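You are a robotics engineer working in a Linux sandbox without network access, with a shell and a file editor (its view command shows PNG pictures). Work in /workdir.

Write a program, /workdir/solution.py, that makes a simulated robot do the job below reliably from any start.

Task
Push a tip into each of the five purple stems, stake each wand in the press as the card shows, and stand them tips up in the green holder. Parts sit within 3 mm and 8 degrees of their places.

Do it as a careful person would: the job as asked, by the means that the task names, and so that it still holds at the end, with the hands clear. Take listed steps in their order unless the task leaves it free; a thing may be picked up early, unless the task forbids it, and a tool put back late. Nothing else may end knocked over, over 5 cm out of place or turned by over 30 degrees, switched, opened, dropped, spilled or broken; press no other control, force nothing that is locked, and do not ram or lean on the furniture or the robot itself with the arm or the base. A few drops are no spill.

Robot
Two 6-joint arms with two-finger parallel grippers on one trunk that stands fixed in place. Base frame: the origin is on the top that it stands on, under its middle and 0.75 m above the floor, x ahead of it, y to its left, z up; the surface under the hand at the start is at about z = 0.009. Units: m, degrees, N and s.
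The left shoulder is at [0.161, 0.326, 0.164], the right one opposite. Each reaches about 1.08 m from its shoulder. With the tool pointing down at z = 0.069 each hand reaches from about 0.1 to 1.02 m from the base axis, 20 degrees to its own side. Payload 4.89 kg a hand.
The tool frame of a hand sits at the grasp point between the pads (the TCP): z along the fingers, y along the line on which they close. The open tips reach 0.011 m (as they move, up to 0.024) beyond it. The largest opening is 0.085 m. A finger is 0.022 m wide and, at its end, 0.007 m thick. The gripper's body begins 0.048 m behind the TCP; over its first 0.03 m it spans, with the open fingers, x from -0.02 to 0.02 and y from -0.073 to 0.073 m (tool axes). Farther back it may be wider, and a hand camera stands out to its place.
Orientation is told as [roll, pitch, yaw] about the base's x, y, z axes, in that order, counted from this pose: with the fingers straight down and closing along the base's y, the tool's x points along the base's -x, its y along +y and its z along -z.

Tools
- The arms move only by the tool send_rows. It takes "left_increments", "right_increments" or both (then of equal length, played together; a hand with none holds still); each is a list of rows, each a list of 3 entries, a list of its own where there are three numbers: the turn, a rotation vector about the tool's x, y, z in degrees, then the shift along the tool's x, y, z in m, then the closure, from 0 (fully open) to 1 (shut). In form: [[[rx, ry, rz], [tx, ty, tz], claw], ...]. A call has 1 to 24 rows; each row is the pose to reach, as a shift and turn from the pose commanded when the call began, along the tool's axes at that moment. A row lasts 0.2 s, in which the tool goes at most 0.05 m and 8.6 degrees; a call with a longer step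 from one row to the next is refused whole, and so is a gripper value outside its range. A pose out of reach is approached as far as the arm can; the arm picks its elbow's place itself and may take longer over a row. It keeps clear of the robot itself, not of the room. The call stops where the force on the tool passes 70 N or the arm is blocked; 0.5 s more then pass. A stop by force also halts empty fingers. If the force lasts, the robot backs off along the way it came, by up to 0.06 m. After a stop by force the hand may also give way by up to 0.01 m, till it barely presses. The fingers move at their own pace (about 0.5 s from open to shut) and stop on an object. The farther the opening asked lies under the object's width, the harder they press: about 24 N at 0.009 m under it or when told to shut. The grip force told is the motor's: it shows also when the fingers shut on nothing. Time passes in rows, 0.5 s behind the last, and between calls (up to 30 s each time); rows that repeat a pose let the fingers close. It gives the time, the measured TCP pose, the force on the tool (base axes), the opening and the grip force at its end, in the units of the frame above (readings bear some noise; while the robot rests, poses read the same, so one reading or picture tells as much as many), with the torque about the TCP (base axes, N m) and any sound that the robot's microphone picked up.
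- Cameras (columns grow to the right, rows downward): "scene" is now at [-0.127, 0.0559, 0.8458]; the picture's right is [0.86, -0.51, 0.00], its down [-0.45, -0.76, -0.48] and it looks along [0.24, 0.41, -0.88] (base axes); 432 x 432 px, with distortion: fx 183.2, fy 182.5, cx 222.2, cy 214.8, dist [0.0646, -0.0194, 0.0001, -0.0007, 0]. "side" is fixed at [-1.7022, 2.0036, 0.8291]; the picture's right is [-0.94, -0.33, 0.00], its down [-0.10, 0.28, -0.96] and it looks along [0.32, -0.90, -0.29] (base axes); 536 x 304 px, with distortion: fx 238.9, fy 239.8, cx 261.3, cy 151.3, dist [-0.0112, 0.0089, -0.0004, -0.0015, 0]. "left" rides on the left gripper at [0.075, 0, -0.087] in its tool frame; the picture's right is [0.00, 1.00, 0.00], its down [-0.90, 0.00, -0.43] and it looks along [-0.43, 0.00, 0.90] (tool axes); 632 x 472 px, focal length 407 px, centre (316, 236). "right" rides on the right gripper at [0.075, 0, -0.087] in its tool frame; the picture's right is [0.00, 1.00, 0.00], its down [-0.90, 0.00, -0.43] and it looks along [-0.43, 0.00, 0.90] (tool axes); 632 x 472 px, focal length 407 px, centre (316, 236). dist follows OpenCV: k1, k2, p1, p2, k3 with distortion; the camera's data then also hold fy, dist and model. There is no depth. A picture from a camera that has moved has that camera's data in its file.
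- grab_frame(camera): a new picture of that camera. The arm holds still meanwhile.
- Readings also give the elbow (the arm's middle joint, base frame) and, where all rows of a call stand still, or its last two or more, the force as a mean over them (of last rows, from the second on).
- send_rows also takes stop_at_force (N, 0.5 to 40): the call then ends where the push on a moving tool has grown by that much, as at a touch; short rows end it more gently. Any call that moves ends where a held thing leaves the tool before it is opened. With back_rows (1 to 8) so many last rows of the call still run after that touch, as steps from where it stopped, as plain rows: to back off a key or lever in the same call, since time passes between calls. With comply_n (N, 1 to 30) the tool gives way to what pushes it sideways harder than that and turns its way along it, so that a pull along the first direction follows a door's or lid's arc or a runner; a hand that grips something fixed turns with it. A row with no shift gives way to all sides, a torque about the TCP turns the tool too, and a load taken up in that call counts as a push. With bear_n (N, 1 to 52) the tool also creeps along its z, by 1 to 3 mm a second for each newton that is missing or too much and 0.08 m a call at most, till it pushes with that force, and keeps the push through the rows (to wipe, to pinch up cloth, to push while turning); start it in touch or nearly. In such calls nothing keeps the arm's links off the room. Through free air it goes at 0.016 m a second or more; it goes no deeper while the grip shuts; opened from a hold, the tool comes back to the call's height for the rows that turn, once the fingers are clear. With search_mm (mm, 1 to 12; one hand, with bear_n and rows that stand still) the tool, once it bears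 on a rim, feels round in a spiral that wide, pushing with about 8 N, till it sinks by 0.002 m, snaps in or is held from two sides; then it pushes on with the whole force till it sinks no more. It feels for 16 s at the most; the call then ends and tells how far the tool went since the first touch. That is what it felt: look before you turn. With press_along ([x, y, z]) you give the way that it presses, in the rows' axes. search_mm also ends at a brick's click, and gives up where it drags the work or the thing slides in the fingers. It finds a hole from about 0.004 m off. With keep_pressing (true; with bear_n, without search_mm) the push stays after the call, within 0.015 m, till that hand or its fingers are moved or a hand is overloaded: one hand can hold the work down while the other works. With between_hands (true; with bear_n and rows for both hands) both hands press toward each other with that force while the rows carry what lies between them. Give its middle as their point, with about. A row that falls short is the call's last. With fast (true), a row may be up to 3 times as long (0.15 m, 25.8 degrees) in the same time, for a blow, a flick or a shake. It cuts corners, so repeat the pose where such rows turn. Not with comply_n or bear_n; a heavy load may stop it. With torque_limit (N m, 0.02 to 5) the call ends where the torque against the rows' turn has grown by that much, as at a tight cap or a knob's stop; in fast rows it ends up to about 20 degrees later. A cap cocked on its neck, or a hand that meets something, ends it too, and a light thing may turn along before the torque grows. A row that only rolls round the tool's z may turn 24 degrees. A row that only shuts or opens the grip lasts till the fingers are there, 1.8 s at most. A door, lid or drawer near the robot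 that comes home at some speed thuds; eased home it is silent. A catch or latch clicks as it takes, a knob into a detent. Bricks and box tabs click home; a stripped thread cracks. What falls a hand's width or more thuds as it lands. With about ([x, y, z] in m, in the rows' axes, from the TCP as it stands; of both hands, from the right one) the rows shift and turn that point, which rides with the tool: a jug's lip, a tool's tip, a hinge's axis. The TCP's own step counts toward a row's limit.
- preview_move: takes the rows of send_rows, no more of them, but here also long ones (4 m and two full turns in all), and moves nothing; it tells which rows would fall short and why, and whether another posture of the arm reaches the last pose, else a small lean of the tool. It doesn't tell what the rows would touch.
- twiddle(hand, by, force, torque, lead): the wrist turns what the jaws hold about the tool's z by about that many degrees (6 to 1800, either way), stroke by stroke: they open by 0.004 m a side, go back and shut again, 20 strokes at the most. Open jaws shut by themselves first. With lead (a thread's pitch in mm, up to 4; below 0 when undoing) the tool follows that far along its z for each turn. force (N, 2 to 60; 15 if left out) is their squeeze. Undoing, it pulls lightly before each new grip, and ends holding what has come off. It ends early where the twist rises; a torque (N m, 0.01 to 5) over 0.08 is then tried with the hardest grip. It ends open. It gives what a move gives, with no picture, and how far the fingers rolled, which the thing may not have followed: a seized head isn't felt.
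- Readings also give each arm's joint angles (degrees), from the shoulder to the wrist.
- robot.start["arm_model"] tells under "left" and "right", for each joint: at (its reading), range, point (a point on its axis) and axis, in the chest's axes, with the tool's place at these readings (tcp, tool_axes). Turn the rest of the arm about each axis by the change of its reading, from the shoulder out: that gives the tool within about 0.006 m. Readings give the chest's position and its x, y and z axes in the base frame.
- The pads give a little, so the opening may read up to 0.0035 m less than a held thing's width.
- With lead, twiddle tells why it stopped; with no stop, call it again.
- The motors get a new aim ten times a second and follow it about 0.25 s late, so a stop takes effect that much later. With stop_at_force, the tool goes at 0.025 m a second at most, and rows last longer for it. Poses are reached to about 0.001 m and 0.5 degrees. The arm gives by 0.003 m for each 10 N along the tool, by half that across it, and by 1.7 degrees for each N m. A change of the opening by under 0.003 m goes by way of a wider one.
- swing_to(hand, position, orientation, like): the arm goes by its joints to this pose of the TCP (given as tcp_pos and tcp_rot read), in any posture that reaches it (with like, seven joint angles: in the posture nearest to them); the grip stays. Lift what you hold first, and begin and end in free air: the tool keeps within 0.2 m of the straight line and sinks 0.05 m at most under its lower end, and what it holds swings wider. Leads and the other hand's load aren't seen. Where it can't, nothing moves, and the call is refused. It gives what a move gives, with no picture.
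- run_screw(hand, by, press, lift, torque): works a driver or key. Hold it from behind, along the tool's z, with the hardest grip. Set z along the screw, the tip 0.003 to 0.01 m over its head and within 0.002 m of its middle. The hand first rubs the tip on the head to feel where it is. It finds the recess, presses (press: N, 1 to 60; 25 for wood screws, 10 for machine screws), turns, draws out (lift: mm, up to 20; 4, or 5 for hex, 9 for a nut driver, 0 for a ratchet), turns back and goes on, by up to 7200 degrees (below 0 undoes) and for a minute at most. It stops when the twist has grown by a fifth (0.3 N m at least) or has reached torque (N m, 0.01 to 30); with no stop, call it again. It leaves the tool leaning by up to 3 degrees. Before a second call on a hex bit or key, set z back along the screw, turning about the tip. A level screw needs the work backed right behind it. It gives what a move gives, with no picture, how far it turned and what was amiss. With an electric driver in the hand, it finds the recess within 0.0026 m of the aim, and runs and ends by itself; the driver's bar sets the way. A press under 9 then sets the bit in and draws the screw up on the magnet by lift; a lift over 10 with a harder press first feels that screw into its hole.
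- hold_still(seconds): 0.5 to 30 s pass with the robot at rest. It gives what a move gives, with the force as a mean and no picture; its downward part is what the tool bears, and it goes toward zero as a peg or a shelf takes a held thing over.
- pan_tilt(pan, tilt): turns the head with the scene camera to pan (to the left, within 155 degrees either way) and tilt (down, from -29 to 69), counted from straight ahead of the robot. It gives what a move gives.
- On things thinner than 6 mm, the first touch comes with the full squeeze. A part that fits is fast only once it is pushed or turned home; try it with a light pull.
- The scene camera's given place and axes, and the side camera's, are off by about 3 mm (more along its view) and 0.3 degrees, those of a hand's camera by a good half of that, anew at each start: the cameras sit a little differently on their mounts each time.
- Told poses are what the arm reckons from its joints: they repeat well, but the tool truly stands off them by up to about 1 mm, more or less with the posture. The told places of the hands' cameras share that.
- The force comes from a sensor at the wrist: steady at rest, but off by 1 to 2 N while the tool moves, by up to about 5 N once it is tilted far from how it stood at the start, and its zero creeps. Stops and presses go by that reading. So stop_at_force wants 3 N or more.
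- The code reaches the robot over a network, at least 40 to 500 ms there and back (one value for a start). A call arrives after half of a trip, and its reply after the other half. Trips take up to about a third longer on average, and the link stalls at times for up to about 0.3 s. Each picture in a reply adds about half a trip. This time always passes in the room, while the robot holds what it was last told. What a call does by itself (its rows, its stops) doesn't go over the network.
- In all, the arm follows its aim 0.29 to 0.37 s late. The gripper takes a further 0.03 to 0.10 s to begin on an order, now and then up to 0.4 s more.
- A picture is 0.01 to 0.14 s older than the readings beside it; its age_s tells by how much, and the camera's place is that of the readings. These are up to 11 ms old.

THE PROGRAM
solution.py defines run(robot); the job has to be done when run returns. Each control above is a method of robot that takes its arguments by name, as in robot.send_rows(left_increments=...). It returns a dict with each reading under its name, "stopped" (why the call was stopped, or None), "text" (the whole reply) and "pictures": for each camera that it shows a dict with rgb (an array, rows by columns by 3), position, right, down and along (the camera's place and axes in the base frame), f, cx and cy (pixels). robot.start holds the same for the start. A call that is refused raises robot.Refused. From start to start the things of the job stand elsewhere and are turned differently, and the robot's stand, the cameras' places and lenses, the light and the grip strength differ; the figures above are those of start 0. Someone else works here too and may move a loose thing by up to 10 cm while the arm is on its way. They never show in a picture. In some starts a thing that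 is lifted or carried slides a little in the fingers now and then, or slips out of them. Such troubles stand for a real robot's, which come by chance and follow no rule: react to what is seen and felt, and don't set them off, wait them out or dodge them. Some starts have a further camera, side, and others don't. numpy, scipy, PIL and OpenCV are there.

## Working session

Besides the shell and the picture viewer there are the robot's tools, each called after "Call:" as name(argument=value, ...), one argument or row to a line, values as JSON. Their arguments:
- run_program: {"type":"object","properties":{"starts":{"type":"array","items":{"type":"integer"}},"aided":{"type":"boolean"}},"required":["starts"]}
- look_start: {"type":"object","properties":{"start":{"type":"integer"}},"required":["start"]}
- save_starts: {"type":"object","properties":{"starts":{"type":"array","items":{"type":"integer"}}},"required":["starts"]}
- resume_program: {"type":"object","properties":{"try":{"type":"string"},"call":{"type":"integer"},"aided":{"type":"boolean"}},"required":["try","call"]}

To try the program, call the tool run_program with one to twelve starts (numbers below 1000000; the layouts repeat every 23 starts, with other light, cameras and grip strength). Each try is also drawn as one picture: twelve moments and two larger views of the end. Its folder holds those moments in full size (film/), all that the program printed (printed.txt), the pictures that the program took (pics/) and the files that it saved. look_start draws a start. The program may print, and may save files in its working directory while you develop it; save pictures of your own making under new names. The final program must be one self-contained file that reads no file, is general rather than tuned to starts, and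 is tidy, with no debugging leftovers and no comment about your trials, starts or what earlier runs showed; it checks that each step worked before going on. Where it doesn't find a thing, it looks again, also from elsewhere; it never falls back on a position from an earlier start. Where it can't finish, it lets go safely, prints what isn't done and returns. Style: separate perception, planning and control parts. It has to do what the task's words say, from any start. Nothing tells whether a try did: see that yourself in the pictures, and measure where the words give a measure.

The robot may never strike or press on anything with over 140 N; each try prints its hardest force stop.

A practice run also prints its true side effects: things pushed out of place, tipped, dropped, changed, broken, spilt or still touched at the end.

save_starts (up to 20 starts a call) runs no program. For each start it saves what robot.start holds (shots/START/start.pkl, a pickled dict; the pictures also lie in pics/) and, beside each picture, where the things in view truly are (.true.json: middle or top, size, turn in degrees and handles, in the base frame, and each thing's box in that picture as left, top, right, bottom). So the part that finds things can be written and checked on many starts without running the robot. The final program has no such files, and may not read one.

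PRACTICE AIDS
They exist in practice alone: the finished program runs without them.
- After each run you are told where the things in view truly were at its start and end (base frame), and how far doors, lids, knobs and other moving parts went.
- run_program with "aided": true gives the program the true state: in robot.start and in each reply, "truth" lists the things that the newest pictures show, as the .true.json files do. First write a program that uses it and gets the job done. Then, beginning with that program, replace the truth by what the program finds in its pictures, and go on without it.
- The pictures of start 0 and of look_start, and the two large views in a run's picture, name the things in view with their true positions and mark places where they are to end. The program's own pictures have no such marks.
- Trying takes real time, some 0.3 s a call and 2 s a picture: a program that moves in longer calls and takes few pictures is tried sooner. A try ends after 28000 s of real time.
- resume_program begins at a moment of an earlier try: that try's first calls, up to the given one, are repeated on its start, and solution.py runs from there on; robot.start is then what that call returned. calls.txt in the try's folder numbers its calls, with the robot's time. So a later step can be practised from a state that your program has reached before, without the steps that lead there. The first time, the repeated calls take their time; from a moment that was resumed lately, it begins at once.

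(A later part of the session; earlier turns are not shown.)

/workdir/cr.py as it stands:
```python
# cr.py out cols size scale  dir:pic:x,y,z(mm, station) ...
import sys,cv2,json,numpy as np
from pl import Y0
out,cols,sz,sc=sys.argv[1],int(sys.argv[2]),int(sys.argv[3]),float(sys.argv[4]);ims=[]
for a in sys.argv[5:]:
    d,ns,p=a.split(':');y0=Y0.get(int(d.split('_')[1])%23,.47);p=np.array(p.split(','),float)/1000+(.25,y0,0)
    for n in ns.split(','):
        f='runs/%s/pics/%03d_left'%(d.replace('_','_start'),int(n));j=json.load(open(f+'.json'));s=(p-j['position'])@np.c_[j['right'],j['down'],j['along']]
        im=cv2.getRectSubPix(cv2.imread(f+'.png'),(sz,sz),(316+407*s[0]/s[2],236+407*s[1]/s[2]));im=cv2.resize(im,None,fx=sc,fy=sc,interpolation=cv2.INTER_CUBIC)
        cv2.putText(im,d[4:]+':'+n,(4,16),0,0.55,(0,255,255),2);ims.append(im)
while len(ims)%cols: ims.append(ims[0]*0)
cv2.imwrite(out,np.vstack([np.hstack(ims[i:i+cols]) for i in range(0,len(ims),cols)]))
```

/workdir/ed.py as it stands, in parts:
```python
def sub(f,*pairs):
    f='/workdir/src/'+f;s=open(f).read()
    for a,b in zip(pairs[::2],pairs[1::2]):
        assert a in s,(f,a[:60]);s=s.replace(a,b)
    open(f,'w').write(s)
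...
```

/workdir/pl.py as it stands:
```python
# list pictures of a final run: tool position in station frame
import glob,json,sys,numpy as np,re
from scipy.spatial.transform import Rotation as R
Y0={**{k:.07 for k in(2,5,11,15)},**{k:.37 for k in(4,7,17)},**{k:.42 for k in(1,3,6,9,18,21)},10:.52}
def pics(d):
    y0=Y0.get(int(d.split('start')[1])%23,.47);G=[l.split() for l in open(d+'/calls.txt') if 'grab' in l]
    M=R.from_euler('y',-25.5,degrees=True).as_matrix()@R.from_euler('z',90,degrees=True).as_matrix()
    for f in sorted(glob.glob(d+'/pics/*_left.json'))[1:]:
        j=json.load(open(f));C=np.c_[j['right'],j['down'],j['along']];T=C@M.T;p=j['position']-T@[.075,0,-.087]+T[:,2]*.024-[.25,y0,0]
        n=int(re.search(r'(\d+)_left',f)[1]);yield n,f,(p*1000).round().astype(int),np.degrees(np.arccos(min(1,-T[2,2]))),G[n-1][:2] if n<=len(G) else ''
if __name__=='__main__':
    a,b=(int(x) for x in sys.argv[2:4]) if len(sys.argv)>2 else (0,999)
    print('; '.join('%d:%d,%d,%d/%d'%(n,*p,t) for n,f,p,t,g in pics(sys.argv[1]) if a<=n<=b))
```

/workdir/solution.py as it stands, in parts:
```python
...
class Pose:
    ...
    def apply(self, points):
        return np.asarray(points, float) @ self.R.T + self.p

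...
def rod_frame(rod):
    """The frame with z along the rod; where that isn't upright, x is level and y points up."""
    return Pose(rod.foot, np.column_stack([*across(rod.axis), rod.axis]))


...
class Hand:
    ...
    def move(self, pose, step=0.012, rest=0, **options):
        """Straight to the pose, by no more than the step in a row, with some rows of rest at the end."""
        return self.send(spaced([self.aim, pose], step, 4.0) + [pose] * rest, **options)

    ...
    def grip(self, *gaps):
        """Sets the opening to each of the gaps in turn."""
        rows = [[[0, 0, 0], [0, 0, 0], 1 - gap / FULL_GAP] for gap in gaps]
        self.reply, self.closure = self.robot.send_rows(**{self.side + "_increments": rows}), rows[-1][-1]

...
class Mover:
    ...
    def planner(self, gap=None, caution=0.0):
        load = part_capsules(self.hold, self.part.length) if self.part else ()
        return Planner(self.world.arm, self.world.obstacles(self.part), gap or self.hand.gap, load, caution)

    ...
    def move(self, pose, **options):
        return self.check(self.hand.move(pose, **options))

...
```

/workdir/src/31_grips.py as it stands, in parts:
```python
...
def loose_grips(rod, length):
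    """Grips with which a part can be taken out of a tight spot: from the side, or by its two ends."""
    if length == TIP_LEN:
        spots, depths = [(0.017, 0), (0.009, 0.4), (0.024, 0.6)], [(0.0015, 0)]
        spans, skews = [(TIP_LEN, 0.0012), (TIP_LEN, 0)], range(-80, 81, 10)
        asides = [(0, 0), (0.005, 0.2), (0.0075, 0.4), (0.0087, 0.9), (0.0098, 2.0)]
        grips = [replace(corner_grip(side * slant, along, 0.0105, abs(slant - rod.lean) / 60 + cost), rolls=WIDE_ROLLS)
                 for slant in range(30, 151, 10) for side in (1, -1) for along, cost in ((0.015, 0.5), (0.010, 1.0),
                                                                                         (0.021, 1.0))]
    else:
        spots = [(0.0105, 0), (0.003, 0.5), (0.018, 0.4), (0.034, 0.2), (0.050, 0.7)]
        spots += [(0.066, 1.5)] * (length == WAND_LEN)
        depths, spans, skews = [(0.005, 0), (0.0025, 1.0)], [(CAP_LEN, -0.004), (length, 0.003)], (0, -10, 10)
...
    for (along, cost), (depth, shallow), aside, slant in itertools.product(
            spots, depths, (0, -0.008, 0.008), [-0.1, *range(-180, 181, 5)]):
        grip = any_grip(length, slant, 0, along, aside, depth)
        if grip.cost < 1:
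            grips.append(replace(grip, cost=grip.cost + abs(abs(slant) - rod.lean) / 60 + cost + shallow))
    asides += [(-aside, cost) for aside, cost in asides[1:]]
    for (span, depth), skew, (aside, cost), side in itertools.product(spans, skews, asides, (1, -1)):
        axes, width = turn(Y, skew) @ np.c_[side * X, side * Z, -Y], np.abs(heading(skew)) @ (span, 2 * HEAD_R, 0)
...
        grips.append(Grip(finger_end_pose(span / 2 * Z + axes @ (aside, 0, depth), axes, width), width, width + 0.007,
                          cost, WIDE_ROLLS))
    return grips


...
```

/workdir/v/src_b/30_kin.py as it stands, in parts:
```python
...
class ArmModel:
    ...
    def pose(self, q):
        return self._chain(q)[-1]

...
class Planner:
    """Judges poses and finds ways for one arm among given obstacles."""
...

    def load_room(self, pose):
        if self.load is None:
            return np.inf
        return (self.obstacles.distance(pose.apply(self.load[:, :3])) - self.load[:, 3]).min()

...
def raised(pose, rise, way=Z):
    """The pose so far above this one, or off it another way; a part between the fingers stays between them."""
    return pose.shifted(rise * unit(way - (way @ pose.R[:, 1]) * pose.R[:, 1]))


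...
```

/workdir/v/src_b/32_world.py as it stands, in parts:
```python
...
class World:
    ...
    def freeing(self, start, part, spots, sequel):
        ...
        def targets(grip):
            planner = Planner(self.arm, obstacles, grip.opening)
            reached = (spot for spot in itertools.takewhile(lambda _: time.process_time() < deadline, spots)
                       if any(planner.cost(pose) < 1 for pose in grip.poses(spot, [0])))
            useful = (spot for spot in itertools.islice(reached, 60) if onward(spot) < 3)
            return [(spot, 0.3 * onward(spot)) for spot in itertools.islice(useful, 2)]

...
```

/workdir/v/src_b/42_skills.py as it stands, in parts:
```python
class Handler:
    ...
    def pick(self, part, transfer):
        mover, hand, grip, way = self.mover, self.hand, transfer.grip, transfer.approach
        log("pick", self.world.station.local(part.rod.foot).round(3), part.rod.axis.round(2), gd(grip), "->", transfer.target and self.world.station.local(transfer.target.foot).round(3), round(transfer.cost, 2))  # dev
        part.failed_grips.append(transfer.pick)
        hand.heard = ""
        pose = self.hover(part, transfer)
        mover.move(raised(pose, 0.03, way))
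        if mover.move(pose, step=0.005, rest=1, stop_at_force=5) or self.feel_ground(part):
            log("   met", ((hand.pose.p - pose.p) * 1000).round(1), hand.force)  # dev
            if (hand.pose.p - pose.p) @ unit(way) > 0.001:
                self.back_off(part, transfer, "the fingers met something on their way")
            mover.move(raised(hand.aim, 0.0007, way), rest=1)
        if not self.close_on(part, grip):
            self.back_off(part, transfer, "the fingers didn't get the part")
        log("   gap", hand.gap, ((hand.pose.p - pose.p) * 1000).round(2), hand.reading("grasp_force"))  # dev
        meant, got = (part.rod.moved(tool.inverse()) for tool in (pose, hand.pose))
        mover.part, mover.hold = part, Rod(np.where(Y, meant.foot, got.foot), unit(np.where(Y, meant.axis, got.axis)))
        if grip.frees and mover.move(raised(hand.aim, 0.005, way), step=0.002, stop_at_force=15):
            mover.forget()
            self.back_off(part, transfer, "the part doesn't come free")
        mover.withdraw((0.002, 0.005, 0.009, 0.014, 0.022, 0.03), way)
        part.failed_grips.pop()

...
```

View /workdir/m.png

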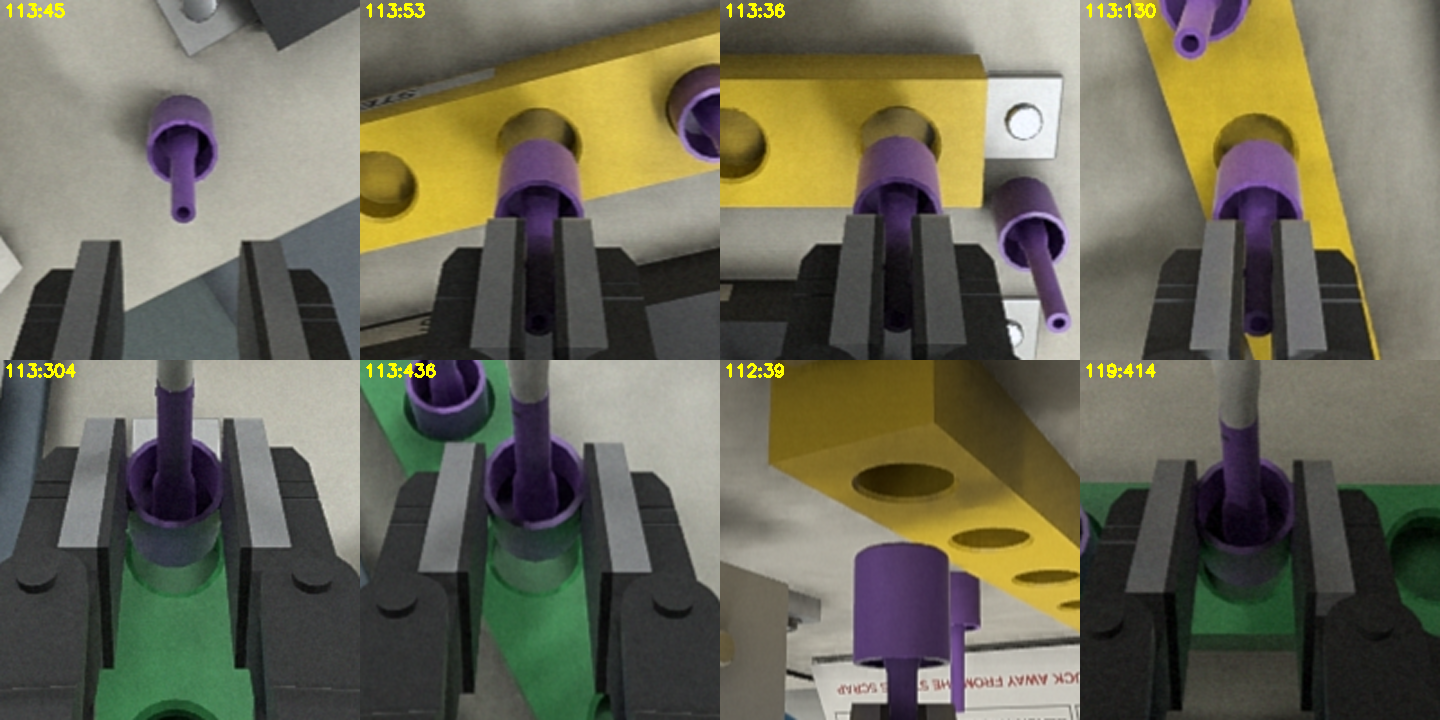

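```bash
cd /workdir && python3 - <<'E'
from ed import *
sub('32_world.py','''            planner = Planner(self.arm, obstacles, grip.opening)
            reached = (spot''','''            planner = Planner(self.arm, obstacles, grip.opening)
            if not spots or planner.lowest(rod_frame(spots[0]) * grip.tool) < 0.001:
                return []
            reached = (spot''')
sub('30_kin.py','''    def load_room(self, pose):''','''    def lowest(self, pose):
        """The height of the hand's lowest point."""
        return min(pose.apply(self.fingers)[:, 2].min(), (pose.apply(self.body[:, :3])[:, 2] - self.body[:, 3]).min())

    def load_room(self, pose):''')
sub('42_skills.py','mover.move(raised(hand.aim, 0.0007, way), rest=1)','mover.move(raised(hand.aim, 0.0005, way), rest=1)')
sub('31_grips.py','''                 for slant in range(30, 151, 10) for side in (1, -1) for along, cost in ((0.015, 0.5), (0.010, 1.0),
                                                                                         (0.021, 1.0))]''','''                 for slant in range(30, 151, 10) for side in (1, -1)
                 for along, cost in ((0.015, 0.5), (0.021, 0.8), (0.010, 1.2))]''')
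E
python3 build.py; awk 'length>120' solution.py | wc -l
(timeout 100 python3 t_drop.py stem,wand 0 12 > o1.txt 2>&1 & (timeout 60 python3 x.py 0,3,5; timeout 40 python3 tw.py 0 6) > o2.txt 2>&1; wait); cat o1.txt o2.txt; sed -n '/^def corner_grip/,/^@dataclass/p' solution.py; grep -n -i -E "dev|log\(|debug|trial|start [0-9]|open\(" solution.py
```

```text
2365 lines
0
stem 0 0.47 [205 365   9] [-0.92 -0.26  0.3 ]  FREE s85@10+5C/c0.8/h-3   6s
stem 1 0.42 [118 241   9] [-0.81  0.52  0.27]  FREE end21+5/c1.6/h6   4s
stem 2 0.47 [145 323  10] [-0.49 -0.74  0.45]  FREE s50@9-1C/c2.6/h-2   6s
stem 3 0.47 [ 30 125  19] [0.54 0.84 0.  ]  FREE s-35@43-5n/c4.4/h-3 SLANT  18s
stem 4 0.47 [ 76 330   9] [ 1.  -0.1  0. ]  FREE end21-9/c1.9/h-3   3s
stem 5 0.47 [222 295   9] [0.1 1.  0. ]   s-55@36+0/c0.9/h4   1s
stem 6 0.42 [184 328   9] [0.72 0.7  0.  ]  FREE s-90@34+5n/c0.7/h-2   3s
stem 7 0.52 [ 16 229   9] [-0.31  0.9   0.31]  FREE s-50@9-1C/c3.3/h-3 SLANT  7s
stem 8 0.47 [-48 347  29] [0.78 0.62 0.  ]   s-35@36-3/c0.6/h2   1s
stem 9 0.42 [  1 330   9] [ 0.87 -0.49  0.  ] LATE  NONE   8s
stem 10 0.47 [101 269  29] [ 0.41 -0.8  -0.45]  FREE s120@20+0C/c1.0/h-2   10s
stem 11 0.07 [146 140   9] [-0.68  0.73  0.  ]  FREE end21-5/c2.5/h-3 SLANT  10s
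wand 0 0.47 [-137 -244    9] [-0.13 -0.99  0.  ]   s65@36+2/c1.5/h3   3s
wand 1 0.42 [-17 -30  19] [-0.95 -0.31  0.  ]  FREE s70@65+2n/c5.8/h-3 SLANT  9s
0 (161.1, 306.1) [end27-7 end[-7.5  0.  14. ] w28.0 o35.0 tilt0 low3.5 -> [200. 285.   4.]] aside end27-7 c3.5  3s, PUSH s85@20+1 c1.6  0s,
3 (140.4, 167.2) [s130@23-6n end[ 0.   5.6 22.8] w5.4 o10.5 tilt40 low1.3 -> [-122.   67.    4.]] aside s130@23-6n c3.8  4s, PUSH s90@20+1 c2.0  1s,
5 (-37.6, 307.1) [end28-7 end[-7.4 -1.2 15.3] w28.5 o35.5 tilt0 low2.3 -> [-122.  287.    4.]] aside end28-7 c3.6  3s, PUSH s90@20+1 c1.4  1s,
0 0.47 [ 83 271  23] -66 aside s-80@22+0n c3.4  5s, PUSH s90@20+1 c1.5  1s,
1 0.42 [ 19 309   3] 175 aside end28-7 c4.7  3s, PUSH s90@20+1 c1.6  1s,
2 0.47 [ 31 364  23] 68 PUSH s-55@7-5 c2.6  0s,
3 0.47 [ 65 311   3] 172 aside end28-7 c3.9  3s, PUSH s90@20+1 c1.4  1s,
4 0.47 [-57 322   3] -71 aside s100@14+0n c2.5  4s, PUSH s90@20+1 c1.4  1s,
5 0.47 [ 52 323   3] 147 aside s-90@14+0Ck60 c3.7  3s, PUSH s90@20+1 c1.4  1s,
def corner_grip(slant, along, opening, cost):
    """The grip on a lying tip that has the pads as deep round this spot as their lower corners allow."""
    cos, sin = heading(abs(slant))[:2]
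    middle = along + np.sign(cos) * (min(0.0026 * sin / abs(cos) - 0.0025, 0.016) - PAD_HALF * sin)
    return side_grip(slant, middle, 0.0015 - PAD_HALF * abs(cos), 2 * HEAD_R, opening, cost)


def tip_grips(rod):
    """Grips on a tip's head that leave its shank free."""
    if rod.lean < 30:
        return [side_grip(slant, 0.013 + 0.005 * sin, 0.002 * sin, 2 * HEAD_R, 0.015,
                          abs(slant) / 40 + 0.1 * (slant > 0))
                for slant in (0, 10, -10, 20, -20, 30, -30, 45, -45, 60, -60) for sin in [abs(heading(slant)[1])]]
    return [corner_grip(side * slant, 0.015, opening, (90 - slant) / 30 + 0.2 * (side < 0) + cost)
            for slant in (90, 85, 75, 65, 55, 45) for side in (1, -1) for opening, cost in ((0.015, 0), (0.010, 0.6))]


def any_grip(length, slant, skew, along, aside, depth):
    """The grip on any spot of a part; a skewed one turns the part as the fingers close. They are so far aside from
    the spot and reach so far beyond it."""
    axes, marks = turn(Y, skew) @ slanted_axes(slant), np.linspace(0, length, 40)
    radii = np.where((marks < CAP_LEN + 0.001) & (length != TIP_LEN), CAP_R, SHAFT_R)
    end = along * Z + axes @ (aside, 0, depth)
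    x, y, z = ((np.outer(marks, Z) - end) @ axes).T
    within = np.maximum(np.abs(x) - PAD_HALF - radii * norm(axes[:2, 0]), z - radii * norm(axes[:2, 2])) < 0.001
    width, span = 2 * np.interp(along, marks, radii), 2 * (np.abs(y) + radii)[within].max()
    return Grip(finger_end_pose(end, axes, width), width, min(round(span + 0.005, 3), FULL_GAP),
                40 * abs(aside) + 40 * (span - width) + 9 * (2 * radii[within].max() > width + 0.002), WIDE_ROLLS)


def squared(hold):
    """The held rod once the pads have turned it into the plane between them."""
    along, axis = np.clip(-hold.foot[1] / (hold.axis[1] + 1e-9), 0, WAND_LEN), unit(hold.axis * (1, 0, 1))
    return Rod(hold.at(along) - along * axis, axis)


def loose_grips(rod, length):
    """Grips with which a part can be taken out of a tight spot: from the side, or by its two ends."""
    if length == TIP_LEN:
        spots, depths = [(0.017, 0), (0.009, 0.4), (0.024, 0.6)], [(0.0015, 0)]
        spans, skews = [(TIP_LEN, 0.0012), (TIP_LEN, 0)], range(-80, 81, 10)
        asides = [(0, 0), (0.005, 0.2), (0.0075, 0.4), (0.0087, 0.9), (0.0098, 2.0)]
        grips = [replace(corner_grip(side * slant, along, 0.0105, abs(slant - rod.lean) / 60 + cost), rolls=WIDE_ROLLS)
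                 for slant in range(30, 151, 10) for side in (1, -1)
                 for along, cost in ((0.015, 0.5), (0.021, 0.8), (0.010, 1.2))]
    else:
        spots = [(0.0105, 0), (0.003, 0.5), (0.018, 0.4), (0.034, 0.2), (0.050, 0.7)]
        spots += [(0.066, 1.5)] * (length == WAND_LEN)
        depths, spans, skews = [(0.005, 0), (0.0025, 1.0)], [(CAP_LEN, -0.004), (length, 0.003)], (0, -10, 10)
        asides, grips = [(0, 0), (0.005, 0.2), (0.0098, 0.4)], []
    for (along, cost), (depth, shallow), aside, slant in itertools.product(
            spots, depths, (0, -0.008, 0.008), [-0.1, *range(-180, 181, 5)]):
        grip = any_grip(length, slant, 0, along, aside, depth)
        if grip.cost < 1:
            grips.append(replace(grip, cost=grip.cost + abs(abs(slant) - rod.lean) / 60 + cost + shallow))
    asides += [(-aside, cost) for aside, cost in asides[1:]]
    for (span, depth), skew, (aside, cost), side in itertools.product(spans, skews, asides, (1, -1)):
        axes, width = turn(Y, skew) @ np.c_[side * X, side * Z, -Y], np.abs(heading(skew)) @ (span, 2 * HEAD_R, 0)
        cost += 0.8 + 10 * span + 0.5 * (depth == 0) + abs(heading(2 * skew)[1])
        grips.append(Grip(finger_end_pose(span / 2 * Z + axes @ (aside, 0, depth), axes, width), width, width + 0.007,
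                          cost, WIDE_ROLLS))
    return grips


@dataclass(frozen=True, eq=False)
```

```bash
cd /workdir && cp solution.py v/final_c.py && cp -r src v/src_c && python3 -c "import solution"
```

```text
(no output)
```

Call:
run_program(
  starts=[121,122,123,124,125,126,127,128,129,130],
)

```text
start 121: the program ran to its end; ended at 943 s after 420 calls; force stops 0; side effects: none; picture: runs/055_start121/film.png
truly, at the start (base frame, m): purple stem middle [0.332, 0.825, 0.027], turned 152.0 degrees; purple stem middle [0.175, 0.84, 0.027], turned -14.0 degrees; purple stem middle [0.155, 0.653, 0.027], turned -10.0 degrees; purple stem middle [0.167, 0.781, 0.027], turned 172.0 degrees; doe foot tip middle [0.226, 0.775, 0.028], turned 90.0 degrees; doe foot tip middle [0.268, 0.775, 0.028], turned 90.0 degrees; doe foot tip middle [0.31, 0.775, 0.028], turned 90.0 degrees; doe foot tip middle [0.352, 0.775, 0.028], turned 90.0 degrees; doe foot tip middle [0.394, 0.775, 0.028], turned 90.0 degrees; batch press air lever middle [0.486, 0.22, 0.044], turned to 0.0 degrees (shut 90.0, open 0.0)
truly, at the end (base frame, m): purple stem middle [0.311, 0.136, 0.038], turned 65.0 degrees; purple stem middle [0.268, 0.135, 0.038], turned -151.0 degrees; purple stem middle [0.394, 0.135, 0.038], turned 93.0 degrees; purple stem middle [0.352, 0.134, 0.038], turned -162.0 degrees; purple stem middle [0.226, 0.134, 0.038], turned 15.0 degrees; doe foot tip middle [0.394, 0.135, 0.073], turned 54.0 degrees; doe foot tip middle [0.352, 0.134, 0.073], turned -53.0 degrees; doe foot tip middle [0.311, 0.136, 0.073], turned -1.0 degrees; doe foot tip middle [0.268, 0.135, 0.073], turned -19.0 degrees; doe foot tip middle [0.226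, 0.134, 0.073], turned -42.0 degrees; batch press air lever middle [0.486, 0.22, 0.044], turned to 0.0 degrees (shut 90.0, open 0.0); batch press trigger middle [0.213, 0.423, 0.035], slid to -0.0 (shut 0.0, open 0.003)
truly, parts that move: batch press air lever turns from 90 (shut) to 0 (open) degrees: 0 at the start, 0 to 0 on the way, 0 at the end; light switch rocker turns from -7 (shut) to 7 (open) degrees: 7 at the start, 7 to 7 on the way, 7 at the end; second light switch rocker turns from -7 (shut) to 7 (open) degrees: 7 at the start, 7 to 7 on the way, 7 at the end; right staking pin slides from 0 (shut) to 6 (open) mm: -0 at the start, -0 to 4.9 on the way, -0 at the end; batch press trigger slides from 0 (shut) to 3 (open) mm: -0 at the start, -0 to 2.3 on the way, -0 at the end; left staking pin slides from 0 (shut) to 6 (open) mm: -0 at the start, -0 to 5.6 on the way, -0 at the end
All five wands are staked and stand in the green holder.

start 122: the program ran to its end; ended at 675 s after 366 calls; force stops 0; side effects: none; picture: runs/055_start122/film.png
truly, at the start (base frame, m): purple stem middle [0.341, 0.767, 0.027], turned 75.0 degrees; purple stem middle [0.369, 0.625, 0.027], turned 92.0 degrees; purple stem middle [0.447, 0.626, 0.027], turned 137.0 degrees; doe foot tip middle [0.226, 0.725, 0.028], turned 90.0 degrees; doe foot tip middle [0.268, 0.725, 0.028], turned 90.0 degrees; doe foot tip middle [0.31, 0.725, 0.028], turned 90.0 degrees; doe foot tip middle [0.352, 0.725, 0.028], turned 90.0 degrees; batch press air lever middle [0.486, 0.17, 0.044], turned to 0.0 degrees (shut 90.0, open 0.0)
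truly, at the end (base frame, m): purple stem middle [0.311, 0.085, 0.038], turned -8.0 degrees; purple stem middle [0.394, 0.085, 0.038], turned 112.0 degrees; purple stem middle [0.226, 0.084, 0.038], turned -37.0 degrees; purple stem middle [0.352, 0.085, 0.038], turned -19.0 degrees; purple stem middle [0.268, 0.085, 0.038], turned 87.0 degrees; doe foot tip middle [0.394, 0.085, 0.073], turned -106.0 degrees; doe foot tip middle [0.352, 0.085, 0.073], turned -93.0 degrees; doe foot tip middle [0.311, 0.085, 0.073], turned 8.0 degrees; doe foot tip middle [0.268, 0.085, 0.073], turned 4.0 degrees; doe foot tip middle [0.226, 0.084, 0.073], turned -68.0 degrees; batch press air lever middle [0.486, 0.17, 0.044], turned to 0.0 degrees (shut 90.0, open 0.0); batch press trigger middle [0.213, 0.373, 0.035], slid to -0.0 (shut 0.0, open 0.003)
truly, parts that move: batch press air lever turns from 90 (shut) to 0 (open) degrees: 0 at the start, 0 to 0 on the way, 0 at the end; batch press trigger slides from 0 (shut) to 3 (open) mm: -0 at the start, -0 to 2.1 on the way, -0 at the end; second light switch rocker turns from -7 (shut) to 7 (open) degrees: 7 at the start, 7 to 7 on the way, 7 at the end; light switch rocker turns from -7 (shut) to 7 (open) degrees: 7 at the start, 7 to 7 on the way, 7 at the end; right staking pin slides from 0 (shut) to 6 (open) mm: -0 at the start, -0 to 4.7 on the way, -0 at the end; left staking pin slides from 0 (shut) to 6 (open) mm: -0 at the start, -0 to 5.4 on the way, -0 at the end
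All five wands are staked and stand in the green holder.

start 123: the program ran to its end; ended at 858 s after 417 calls; force stops 0; side effects: none; picture: runs/055_start123/film.png
truly, at the start (base frame, m): purple stem middle [0.198, 0.873, 0.027], turned 96.0 degrees; purple stem middle [0.225, 0.664, 0.027], turned 163.0 degrees; purple stem middle [0.151, 0.692, 0.027], turned -111.0 degrees; purple stem middle [0.436, 0.731, 0.027], turned -179.0 degrees; purple stem middle [0.157, 0.863, 0.027], turned 15.0 degrees; doe foot tip middle [0.226, 0.825, 0.028], turned 90.0 degrees; doe foot tip middle [0.268, 0.825, 0.028], turned 90.0 degrees; doe foot tip middle [0.31, 0.825, 0.028], turned 90.0 degrees; doe foot tip middle [0.352, 0.825, 0.028], turned 90.0 degrees; doe foot tip middle [0.394, 0.825, 0.028], turned 90.0 degrees; batch press air lever middle [0.486, 0.27, 0.044], turned to 0.0 degrees (shut 90.0, open 0.0)
truly, at the end (base frame, m): purple stem middle [0.226, 0.185, 0.038], turned -50.0 degrees; purple stem middle [0.394, 0.185, 0.038], turned 108.0 degrees; purple stem middle [0.352, 0.185, 0.038], turned 101.0 degrees; purple stem middle [0.31, 0.185, 0.038], turned 104.0 degrees; purple stem middle [0.269, 0.185, 0.038], turned -113.0 degrees; doe foot tip middle [0.394, 0.185, 0.073], turned 29.0 degrees; doe foot tip middle [0.352, 0.185, 0.073], turned -46.0 degrees; doe foot tip middle [0.31, 0.185, 0.073], turned -7.0 degrees; doe foot tip middle [0.269, 0.185, 0.073], turned -13.0 degrees; doe foot tip middle [0.226, 0.185, 0.073], turned -31.0 degrees; batch press air lever middle [0.486, 0.27, 0.044], turned to 0.0 degrees (shut 90.0, open 0.0); batch press trigger middle [0.213, 0.473, 0.035], slid to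 -0.0 (shut 0.0, open 0.003)
truly, parts that move: batch press air lever turns from 90 (shut) to 0 (open) degrees: 0 at the start, 0 to 0 on the way, 0 at the end; batch press trigger slides from 0 (shut) to 3 (open) mm: -0 at the start, -0 to 2.2 on the way, -0 at the end; left staking pin slides from 0 (shut) to 6 (open) mm: -0 at the start, -0 to 5.5 on the way, -0 at the end; second light switch rocker turns from -7 (shut) to 7 (open) degrees: 7 at the start, 7 to 7 on the way, 7 at the end; light switch rocker turns from -7 (shut) to 7 (open) degrees: 7 at the start, 7 to 7 on the way, 7 at the end; right staking pin slides from 0 (shut) to 6 (open) mm: -0 at the start, -0 to 4.7 on the way, -0 at the end
All five wands are staked and stand in the green holder.

start 124: the program ran to its end; ended at 1222 s after 535 calls; force stops 0; side effects: none; picture: runs/055_start124/film.png
truly, at the start (base frame, m): purple stem middle [0.358, 0.639, 0.027], turned -144.0 degrees; purple stem middle [0.273, 0.831, 0.027], turned 32.0 degrees; purple stem middle [0.154, 0.699, 0.027], turned 117.0 degrees; purple stem middle [0.448, 0.78, 0.027], turned -158.0 degrees; purple stem middle [0.153, 0.774, 0.009], turned 89.0 degrees; doe foot tip middle [0.226, 0.775, 0.028], turned 90.0 degrees; doe foot tip middle [0.268, 0.775, 0.028], turned 90.0 degrees; doe foot tip middle [0.31, 0.775, 0.028], turned 90.0 degrees; doe foot tip middle [0.352, 0.775, 0.028], turned 90.0 degrees; batch press air lever middle [0.486, 0.22, 0.044], turned to 0.0 degrees (shut 90.0, open 0.0)
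truly, at the end (base frame, m): purple stem middle [0.352, 0.135, 0.038], turned 116.0 degrees; purple stem middle [0.227, 0.135, 0.038], turned -54.0 degrees; purple stem middle [0.268, 0.135, 0.038], turned -6.0 degrees; purple stem middle [0.31, 0.135, 0.038], turned 138.0 degrees; purple stem middle [0.394, 0.135, 0.038], turned 57.0 degrees; doe foot tip middle [0.394, 0.135, 0.073], turned 57.0 degrees; doe foot tip middle [0.352, 0.135, 0.073], turned -26.0 degrees; doe foot tip middle [0.31, 0.135, 0.073], turned 9.0 degrees; doe foot tip middle [0.269, 0.135, 0.073], turned 28.0 degrees; doe foot tip middle [0.227, 0.135, 0.073], turned 136.0 degrees; batch press air lever middle [0.486, 0.22, 0.044], turned to 0.0 degrees (shut 90.0, open 0.0); batch press trigger middle [0.213, 0.423, 0.035], slid to -0.0 (shut 0.0, open 0.003)
truly, parts that move: batch press air lever turns from 90 (shut) to 0 (open) degrees: 0 at the start, 0 to 0 on the way, 0 at the end; light switch rocker turns from -7 (shut) to 7 (open) degrees: 7 at the start, 7 to 7 on the way, 7 at the end; second light switch rocker turns from -7 (shut) to 7 (open) degrees: 7 at the start, 7 to 7 on the way, 7 at the end; right staking pin slides from 0 (shut) to 6 (open) mm: -0 at the start, -0 to 4.6 on the way, -0 at the end; batch press trigger slides from 0 (shut) to 3 (open) mm: -0 at the start, -0 to 2.4 on the way, -0 at the end; left staking pin slides from 0 (shut) to 6 (open) mm: -0 at the start, -0 to 5.3 on the way, -0 at the end
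Setback: the part slipped out of the fingers.
Setback: the tip didn't snap home.
Setback: the part has slid in the fingers.
Setback: the cap doesn't go into the hole.
All five wands are staked and stand in the green holder.

start 125: the program ran to its end; ended at 738 s after 364 calls; force stops 0; side effects: none; picture: runs/055_start125/film.png
truly, at the start (base frame, m): purple stem middle [0.433, 0.762, 0.009], turned 2.0 degrees; purple stem middle [0.291, 0.834, 0.027], turned 124.0 degrees; purple stem middle [0.212, 0.918, 0.027], turned 142.0 degrees; purple stem middle [0.286, 0.729, 0.027], turned -132.0 degrees; doe foot tip middle [0.268, 0.875, 0.028], turned 90.0 degrees; doe foot tip middle [0.31, 0.875, 0.028], turned 90.0 degrees; doe foot tip middle [0.352, 0.875, 0.028], turned 90.0 degrees; doe foot tip middle [0.394, 0.875, 0.028], turned 90.0 degrees; staking card middle [0.578, 0.734, 0.12], turned -92.0 degrees; light switch rocker middle [0.686, 0.814, 0.443], turned to 7.0 degrees (shut -7.0, open 7.0); second light switch rocker middle [0.686, 0.787, 0.443], turned to 7.0 degrees (shut -7.0, open 7.0); batch press air lever middle [0.486, 0.32, 0.044], turned to 0.0 degrees (shut 90.0, open 0.0)
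truly, at the end (base frame, m): purple stem middle [0.352, 0.235, 0.038], turned -46.0 degrees; purple stem middle [0.226, 0.235, 0.038], turned 15.0 degrees; purple stem middle [0.31, 0.235, 0.038], turned 32.0 degrees; purple stem middle [0.394, 0.235, 0.038], turned 163.0 degrees; purple stem middle [0.269, 0.235, 0.038], turned 141.0 degrees; doe foot tip middle [0.394, 0.235, 0.073], turned 3.0 degrees; doe foot tip middle [0.352, 0.236, 0.073], turned -39.0 degrees; doe foot tip middle [0.31, 0.235, 0.073], turned -11.0 degrees; doe foot tip middle [0.269, 0.235, 0.073], turned -6.0 degrees; doe foot tip middle [0.226, 0.235, 0.073], turned -6.0 degrees; batch press air lever middle [0.486, 0.32, 0.044], turned to 0.0 degrees (shut 90.0, open 0.0); batch press trigger middle [0.213, 0.523, 0.035], slid to -0.0 (shut 0.0, open 0.003)
truly, parts that move: light switch rocker turns from -7 (shut) to 7 (open) degrees: 7 at the start, 7 to 7 on the way, 7 at the end; second light switch rocker turns from -7 (shut) to 7 (open) degrees: 7 at the start, 7 to 7 on the way, 7 at the end; batch press air lever turns from 90 (shut) to 0 (open) degrees: 0 at the start, 0 to 0 on the way, 0 at the end; batch press trigger slides from 0 (shut) to 3 (open) mm: -0 at the start, -0 to 2.3 on the way, -0 at the end; right staking pin slides from 0 (shut) to 6 (open) mm: -0 at the start, -0 to 4.9 on the way, -0 at the end; left staking pin slides from 0 (shut) to 6 (open) mm: -0 at the start, -0 to 5.3 on the way, -0 at the end
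All five wands are staked and stand in the green holder.

start 126: the program ran to its end; ended at 1648 s after 574 calls; force stops 0; side effects: none; picture: runs/055_start126/film.png
truly, at the start (base frame, m): purple stem middle [0.195, 0.374, 0.009], turned -8.0 degrees; purple stem middle [0.445, 0.275, 0.027], turned -45.0 degrees; batch press air lever middle [0.486, -0.13, 0.044], turned to 0.0 degrees (shut 90.0, open 0.0); batch press trigger middle [0.213, 0.073, 0.035], slid to -0.0 (shut 0.0, open 0.003); staking card middle [0.594, 0.295, 0.12], turned -90.0 degrees; second light switch rocker middle [0.686, 0.337, 0.443], turned to 7.0 degrees (shut -7.0, open 7.0); light switch rocker middle [0.686, 0.364, 0.443], turned to 7.0 degrees (shut -7.0, open 7.0)
truly, at the end (base frame, m): purple stem middle [0.352, -0.215, 0.038], turned 111.0 degrees; purple stem middle [0.268, -0.215, 0.038], turned -90.0 degrees; purple stem middle [0.31, -0.215, 0.038], turned 136.0 degrees; purple stem middle [0.226, -0.215, 0.038], turned -22.0 degrees; doe foot tip middle [0.352, -0.215, 0.073], turned -126.0 degrees; doe foot tip middle [0.31, -0.215, 0.073], turned -10.0 degrees; doe foot tip middle [0.268, -0.215, 0.073], turned 14.0 degrees; doe foot tip middle [0.226, -0.215, 0.073], turned 3.0 degrees; batch press air lever middle [0.486, -0.13, 0.044], turned to 0.0 degrees (shut 90.0, open 0.0); batch press trigger middle [0.213, 0.073, 0.035], slid to -0.0 (shut 0.0, open 0.003)
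truly, parts that move: batch press air lever turns from 90 (shut) to 0 (open) degrees: 0 at the start, 0 to 0 on the way, 0 at the end; batch press trigger slides from 0 (shut) to 3 (open) mm: -0 at the start, -0 to 2.4 on the way, -0 at the end; second light switch rocker turns from -7 (shut) to 7 (open) degrees: 7 at the start, 7 to 7 on the way, 7 at the end; light switch rocker turns from -7 (shut) to 7 (open) degrees: 7 at the start, 7 to 7 on the way, 7 at the end; left staking pin slides from 0 (shut) to 6 (open) mm: -0 at the start, -0 to 4.6 on the way, -0 at the end; right staking pin slides from 0 (shut) to 6 (open) mm: -0 at the start, -0 to 5.7 on the way, -0 at the end
Setback: no grip reaches a part.
Setback: the part slipped out of the fingers.
Setback: the part slipped out of the fingers.
Setback: the part slipped out of the fingers.
Setback: the part slipped out of the fingers.
Setback: no grip reaches a part.
Setback: the fingers didn't get the part.
Setback: no grip reaches a part.
Setback: no grip reaches a part.
Setback: no grip reaches a part.
Setback: no grip reaches a part.
Not done: of five stems, 1 lack a tip, 1 aren't staked and 1 don't stand in the green holder.

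start 127: the program ran to its end; ended at 824 s after 364 calls; force stops 0; side effects: none; picture: runs/055_start127/film.png
truly, at the start (base frame, m): purple stem middle [0.41, 0.863, 0.027], turned 94.0 degrees; purple stem middle [0.466, 0.855, 0.009], turned 127.0 degrees; purple stem middle [0.406, 0.682, 0.027], turned -141.0 degrees; purple stem middle [0.139, 0.793, 0.027], turned -15.0 degrees; doe foot tip middle [0.226, 0.825, 0.028], turned 90.0 degrees; doe foot tip middle [0.268, 0.825, 0.028], turned 90.0 degrees; doe foot tip middle [0.31, 0.825, 0.028], turned 90.0 degrees; doe foot tip middle [0.352, 0.825, 0.028], turned 90.0 degrees; doe foot tip middle [0.394, 0.825, 0.028], turned 90.0 degrees; batch press air lever middle [0.486, 0.27, 0.044], turned to 0.0 degrees (shut 90.0, open 0.0)
truly, at the end (base frame, m): purple stem middle [0.394, 0.185, 0.038], turned 111.0 degrees; purple stem middle [0.352, 0.185, 0.038], turned -51.0 degrees; purple stem middle [0.31, 0.185, 0.038], turned -74.0 degrees; purple stem middle [0.226, 0.185, 0.038], turned 126.0 degrees; purple stem middle [0.268, 0.185, 0.038], turned -147.0 degrees; doe foot tip middle [0.394, 0.185, 0.073], turned 95.0 degrees; doe foot tip middle [0.352, 0.185, 0.073], turned -16.0 degrees; doe foot tip middle [0.31, 0.185, 0.073], turned -8.0 degrees; doe foot tip middle [0.268, 0.185, 0.073], turned -11.0 degrees; doe foot tip middle [0.226, 0.185, 0.073], turned 0.0 degrees; batch press air lever middle [0.486, 0.27, 0.044], turned to 0.0 degrees (shut 90.0, open 0.0); batch press trigger middle [0.213, 0.473, 0.035], slid to -0.0 (shut 0.0, open 0.003)
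truly, parts that move: batch press air lever turns from 90 (shut) to 0 (open) degrees: 0 at the start, 0 to 0 on the way, 0 at the end; light switch rocker turns from -7 (shut) to 7 (open) degrees: 7 at the start, 7 to 7 on the way, 7 at the end; second light switch rocker turns from -7 (shut) to 7 (open) degrees: 7 at the start, 7 to 7 on the way, 7 at the end; right staking pin slides from 0 (shut) to 6 (open) mm: -0 at the start, -0 to 5 on the way, -0 at the end; batch press trigger slides from 0 (shut) to 3 (open) mm: -0 at the start, -0 to 2.1 on the way, -0 at the end; left staking pin slides from 0 (shut) to 6 (open) mm: -0 at the start, -0 to 5.2 on the way, -0 at the end
All five wands are staked and stand in the green holder.

start 128: the program ran to its end; ended at 808 s after 404 calls; force stops 0; side effects: none; picture: runs/055_start128/film.png
truly, at the start (base frame, m): purple stem middle [0.473, 0.745, 0.027], turned 176.0 degrees; purple stem middle [0.385, 0.723, 0.027], turned 105.0 degrees; purple stem middle [0.399, 0.662, 0.027], turned -157.0 degrees; purple stem middle [0.163, 0.725, 0.027], turned -177.0 degrees; purple stem middle [0.128, 0.774, 0.027], turned 151.0 degrees; doe foot tip middle [0.226, 0.825, 0.028], turned 90.0 degrees; doe foot tip middle [0.268, 0.825, 0.028], turned 90.0 degrees; doe foot tip middle [0.31, 0.825, 0.028], turned 90.0 degrees; doe foot tip middle [0.352, 0.825, 0.028], turned 90.0 degrees; doe foot tip middle [0.394, 0.825, 0.028], turned 90.0 degrees; batch press air lever middle [0.485, 0.27, 0.044], turned to 0.0 degrees (shut 90.0, open 0.0)
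truly, at the end (base frame, m): purple stem middle [0.394, 0.186, 0.038], turned -164.0 degrees; purple stem middle [0.226, 0.185, 0.038], turned -14.0 degrees; purple stem middle [0.353, 0.185, 0.038], turned 93.0 degrees; purple stem middle [0.269, 0.185, 0.038], turned 45.0 degrees; purple stem middle [0.31, 0.185, 0.038], turned 32.0 degrees; doe foot tip middle [0.394, 0.185, 0.073], turned 74.0 degrees; doe foot tip middle [0.353, 0.185, 0.073], turned -54.0 degrees; doe foot tip middle [0.31, 0.185, 0.073], turned -8.0 degrees; doe foot tip middle [0.268, 0.185, 0.073], turned -26.0 degrees; doe foot tip middle [0.226, 0.185, 0.073], turned -30.0 degrees; batch press air lever middle [0.485, 0.27, 0.044], turned to 0.0 degrees (shut 90.0, open 0.0); batch press trigger middle [0.213, 0.473, 0.035], slid to -0.0 (shut 0.0, open 0.003)
truly, parts that move: batch press air lever turns from 90 (shut) to 0 (open) degrees: 0 at the start, 0 to 0 on the way, 0 at the end; second light switch rocker turns from -7 (shut) to 7 (open) degrees: 7 at the start, 7 to 7 on the way, 7 at the end; light switch rocker turns from -7 (shut) to 7 (open) degrees: 7 at the start, 7 to 7 on the way, 7 at the end; right staking pin slides from 0 (shut) to 6 (open) mm: -0 at the start, -0 to 5 on the way, -0 at the end; batch press trigger slides from 0 (shut) to 3 (open) mm: -0 at the start, -0 to 2.1 on the way, -0 at the end; left staking pin slides from 0 (shut) to 6 (open) mm: -0 at the start, -0 to 4.9 on the way, -0 at the end
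Setback: the part slipped out of the fingers.
All five wands are staked and stand in the green holder.

start 129: the program ran to its end; ended at 913 s after 430 calls; force stops 0; side effects: none; picture: runs/055_start129/film.png
truly, at the start (base frame, m): purple stem middle [0.273, 0.859, 0.027], turned -163.0 degrees; purple stem middle [0.468, 0.864, 0.027], turned -140.0 degrees; purple stem middle [0.43, 0.85, 0.027], turned 38.0 degrees; purple stem middle [0.367, 0.716, 0.027], turned -15.0 degrees; purple stem middle [0.288, 0.704, 0.027], turned -35.0 degrees; doe foot tip middle [0.226, 0.825, 0.028], turned 90.0 degrees; doe foot tip middle [0.268, 0.825, 0.028], turned 90.0 degrees; doe foot tip middle [0.31, 0.825, 0.028], turned 90.0 degrees; doe foot tip middle [0.352, 0.825, 0.028], turned 90.0 degrees; doe foot tip middle [0.394, 0.825, 0.028], turned 90.0 degrees; batch press air lever middle [0.486, 0.27, 0.044], turned to 0.0 degrees (shut 90.0, open 0.0)
truly, at the end (base frame, m): purple stem middle [0.268, 0.185, 0.038], turned 105.0 degrees; purple stem middle [0.394, 0.186, 0.038], turned -120.0 degrees; purple stem middle [0.31, 0.185, 0.038], turned -41.0 degrees; purple stem middle [0.226, 0.185, 0.038], turned -122.0 degrees; purple stem middle [0.353, 0.185, 0.038], turned -153.0 degrees; doe foot tip middle [0.226, 0.185, 0.073], turned -50.0 degrees; doe foot tip middle [0.394, 0.186, 0.073], turned 66.0 degrees; doe foot tip middle [0.353, 0.185, 0.073], turned -27.0 degrees; doe foot tip middle [0.31, 0.185, 0.073], turned 2.0 degrees; doe foot tip middle [0.268, 0.185, 0.073], turned 23.0 degrees; batch press air lever middle [0.486, 0.27, 0.044], turned to 0.0 degrees (shut 90.0, open 0.0); batch press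 trigger middle [0.213, 0.473, 0.035], slid to -0.0 (shut 0.0, open 0.003)
truly, parts that move: batch press air lever turns from 90 (shut) to 0 (open) degrees: 0 at the start, 0 to 0 on the way, 0 at the end; batch press trigger slides from 0 (shut) to 3 (open) mm: -0 at the start, -0 to 2.3 on the way, -0 at the end; second light switch rocker turns from -7 (shut) to 7 (open) degrees: 7 at the start, 7 to 7 on the way, 7 at the end; light switch rocker turns from -7 (shut) to 7 (open) degrees: 7 at the start, 7 to 7 on the way, 7 at the end; right staking pin slides from 0 (shut) to 6 (open) mm: -0 at the start, -0 to 5.4 on the way, -0 at the end; left staking pin slides from 0 (shut) to 6 (open) mm: -0 at the start, -0 to 5.2 on the way, -0 at the end
All five wands are staked and stand in the green holder.

start 130: the program ran to its end; ended at 868 s after 407 calls; force stops 0; side effects: none; picture: runs/055_start130/film.png
truly, at the start (base frame, m): purple stem middle [0.474, 0.345, 0.009], turned -65.0 degrees; purple stem middle [0.309, 0.281, 0.027], turned 3.0 degrees; purple stem middle [0.446, 0.308, 0.027], turned -77.0 degrees; batch press trigger middle [0.213, 0.073, 0.035], slid to -0.0 (shut 0.0, open 0.003); batch press air lever middle [0.486, -0.13, 0.044], turned to 0.0 degrees (shut 90.0, open 0.0); staking card middle [0.589, 0.301, 0.12], turned -88.0 degrees; second light switch rocker middle [0.686, 0.337, 0.443], turned to 7.0 degrees (shut -7.0, open 7.0)
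truly, at the end (base frame, m): purple stem middle [0.351, -0.215, 0.038], turned -123.0 degrees; purple stem middle [0.31, -0.215, 0.038], turned -144.0 degrees; purple stem middle [0.394, -0.215, 0.038], turned -121.0 degrees; purple stem middle [0.268, -0.215, 0.038], turned -57.0 degrees; purple stem middle [0.226, -0.215, 0.038], turned -128.0 degrees; doe foot tip middle [0.394, -0.215, 0.073], turned -123.0 degrees; doe foot tip middle [0.351, -0.215, 0.073], turned -147.0 degrees; doe foot tip middle [0.31, -0.215, 0.073], turned 17.0 degrees; doe foot tip middle [0.268, -0.215, 0.073], turned 2.0 degrees; doe foot tip middle [0.226, -0.215, 0.073], turned 8.0 degrees; batch press air lever middle [0.486, -0.13, 0.044], turned to 0.0 degrees (shut 90.0, open 0.0); batch press trigger middle [0.213, 0.073, 0.035], slid to -0.0 (shut 0.0, open 0.003)
truly, parts that move: batch press trigger slides from 0 (shut) to 3 (open) mm: -0 at the start, -0 to 2.4 on the way, -0 at the end; batch press air lever turns from 90 (shut) to 0 (open) degrees: 0 at the start, 0 to 0 on the way, 0 at the end; second light switch rocker turns from -7 (shut) to 7 (open) degrees: 7 at the start, 7 to 7 on the way, 7 at the end; light switch rocker turns from -7 (shut) to 7 (open) degrees: 7 at the start, 7 to 7 on the way, 7 at the end; right staking pin slides from 0 (shut) to 6 (open) mm: -0 at the start, -0 to 4.9 on the way, -0 at the end; left staking pin slides from 0 (shut) to 6 (open) mm: -0 at the start, -0 to 5.3 on the way, -0 at the end
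All five wands are staked and stand in the green holder.
```

```bash
cd /workdir; python3 pl.py runs/055_start126; A=""; for s in 121 122 123 124 125 126 127 128 129 130; do n=$(ls runs/055_start$s/pics/*_left.png | sed 's/.*\///; s/_left.png//' | sort -n | tail -1); A="$A 055_$s:$n:60,-285,45"; done; python3 cr.py m.png 4 340 1.1 $A
```

```text
10:64,-274,107/0; 13:31,292,180/0; 15:42,294,96/6; 18:34,311,167/10; 22:74,293,153/0; 25:54,262,153/0; 29:87,203,82/15; 37:18,286,71/14; 44:18,286,94/14; 47:195,206,81/0; 55:60,286,71/0; 72:59,286,94/0; 75:214,396,81/0; 83:102,286,71/0; 89:101,286,93/0; 91:105,384,82/0; 98:144,286,71/0; 104:144,286,93/0; 109:21,365,135/14; 111:-21,287,105/14; 115:-60,317,61/23; 116:-60,317,61/23; 134:-139,76,119/10; 136:-113,100,112/4; 140:-151,64,118/5; 144:-155,78,49/0; 145:-155,78,49/0; 158:-103,49,118/10; 162:-67,41,113/4; 165:-137,56,113/4; 170:-100,20,55/45; 178:-100,21,40/45; 181:-113,92,112/4; 183:-68,39,113/4; 186:-26,353,198/20; 189:23,329,105/14; 192:-87,69,82/14; 200:-87,69,66/14; 202:-123,69,113/4; 205:-59,92,113/4; 208:-83,68,82/14; 216:-24,287,71/14; 221:-24,286,96/14; 232:-24,285,100/19; 249:18,286,99/9; 269:63,364,119/10; 271:57,392,113/4; 274:92,338,113/4; 278:37,362,119/20; 280:47,407,113/4; 283:72,353,112/4; 293:60,286,98/0; 312:103,286,98/0; 339:-121,93,119/10; 342:-98,115,113/4; 345:-132,60,113/4; 347:-59,136,119/10; 349:-28,120,113/4; 351:-92,144,113/4; 373:-49,150,119/10; 376:-62,162,117/5; 379:-30,119,113/4; 382:-93,76,119/10; 384:-112,106,113/4; 386:-68,53,112/4; 389:-59,153,118/10; 391:-93,145,113/4; 393:-28,168,112/4; 397:100,281,76/69; 405:-32,16,91/21; 407:-32,16,60/21; 419:-30,16,84/22; 421:-31,15,86/29; 428:-27,-284,54/60; 440:-28,-283,78/60; 443:58,280,77/69; 450:-32,15,91/22; 452:-32,16,60/22; 466:-30,16,85/21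; 468:-31,14,87/30; 475:15,-284,55/60; 480:15,-285,77/60; 485:16,280,76/70; 493:-32,16,91/21; 495:-32,16,59/21; 506:-29,16,85/21; 508:-36,13,90/35; 516:60,-285,52/55; 529:58,-284,76/54; 533:-25,286,92/14; 540:102,286,71/14; 551:101,287,94/14; 555:100,280,76/70; 562:-32,16,91/22; 564:-32,16,61/22; 577:-29,16,84/21; 579:-37,16,91/39; 586:102,-285,52/50; 597:101,-284,75/50; 601:-43,131,119/10; 603:-75,123,113/4; 605:-10,146,113/4; 607:-30,123,118/10; 609:-26,157,113/4; 612:-27,89,113/4; 616:-91,70,118/10; 618:-87,105,113/4; 621:-88,37,113/4; 623:-49,139,118/10; 626:-24,164,113/4; 629:-69,111,113/4; 632:94,-224,152/9; 635:26,-225,152/9
```

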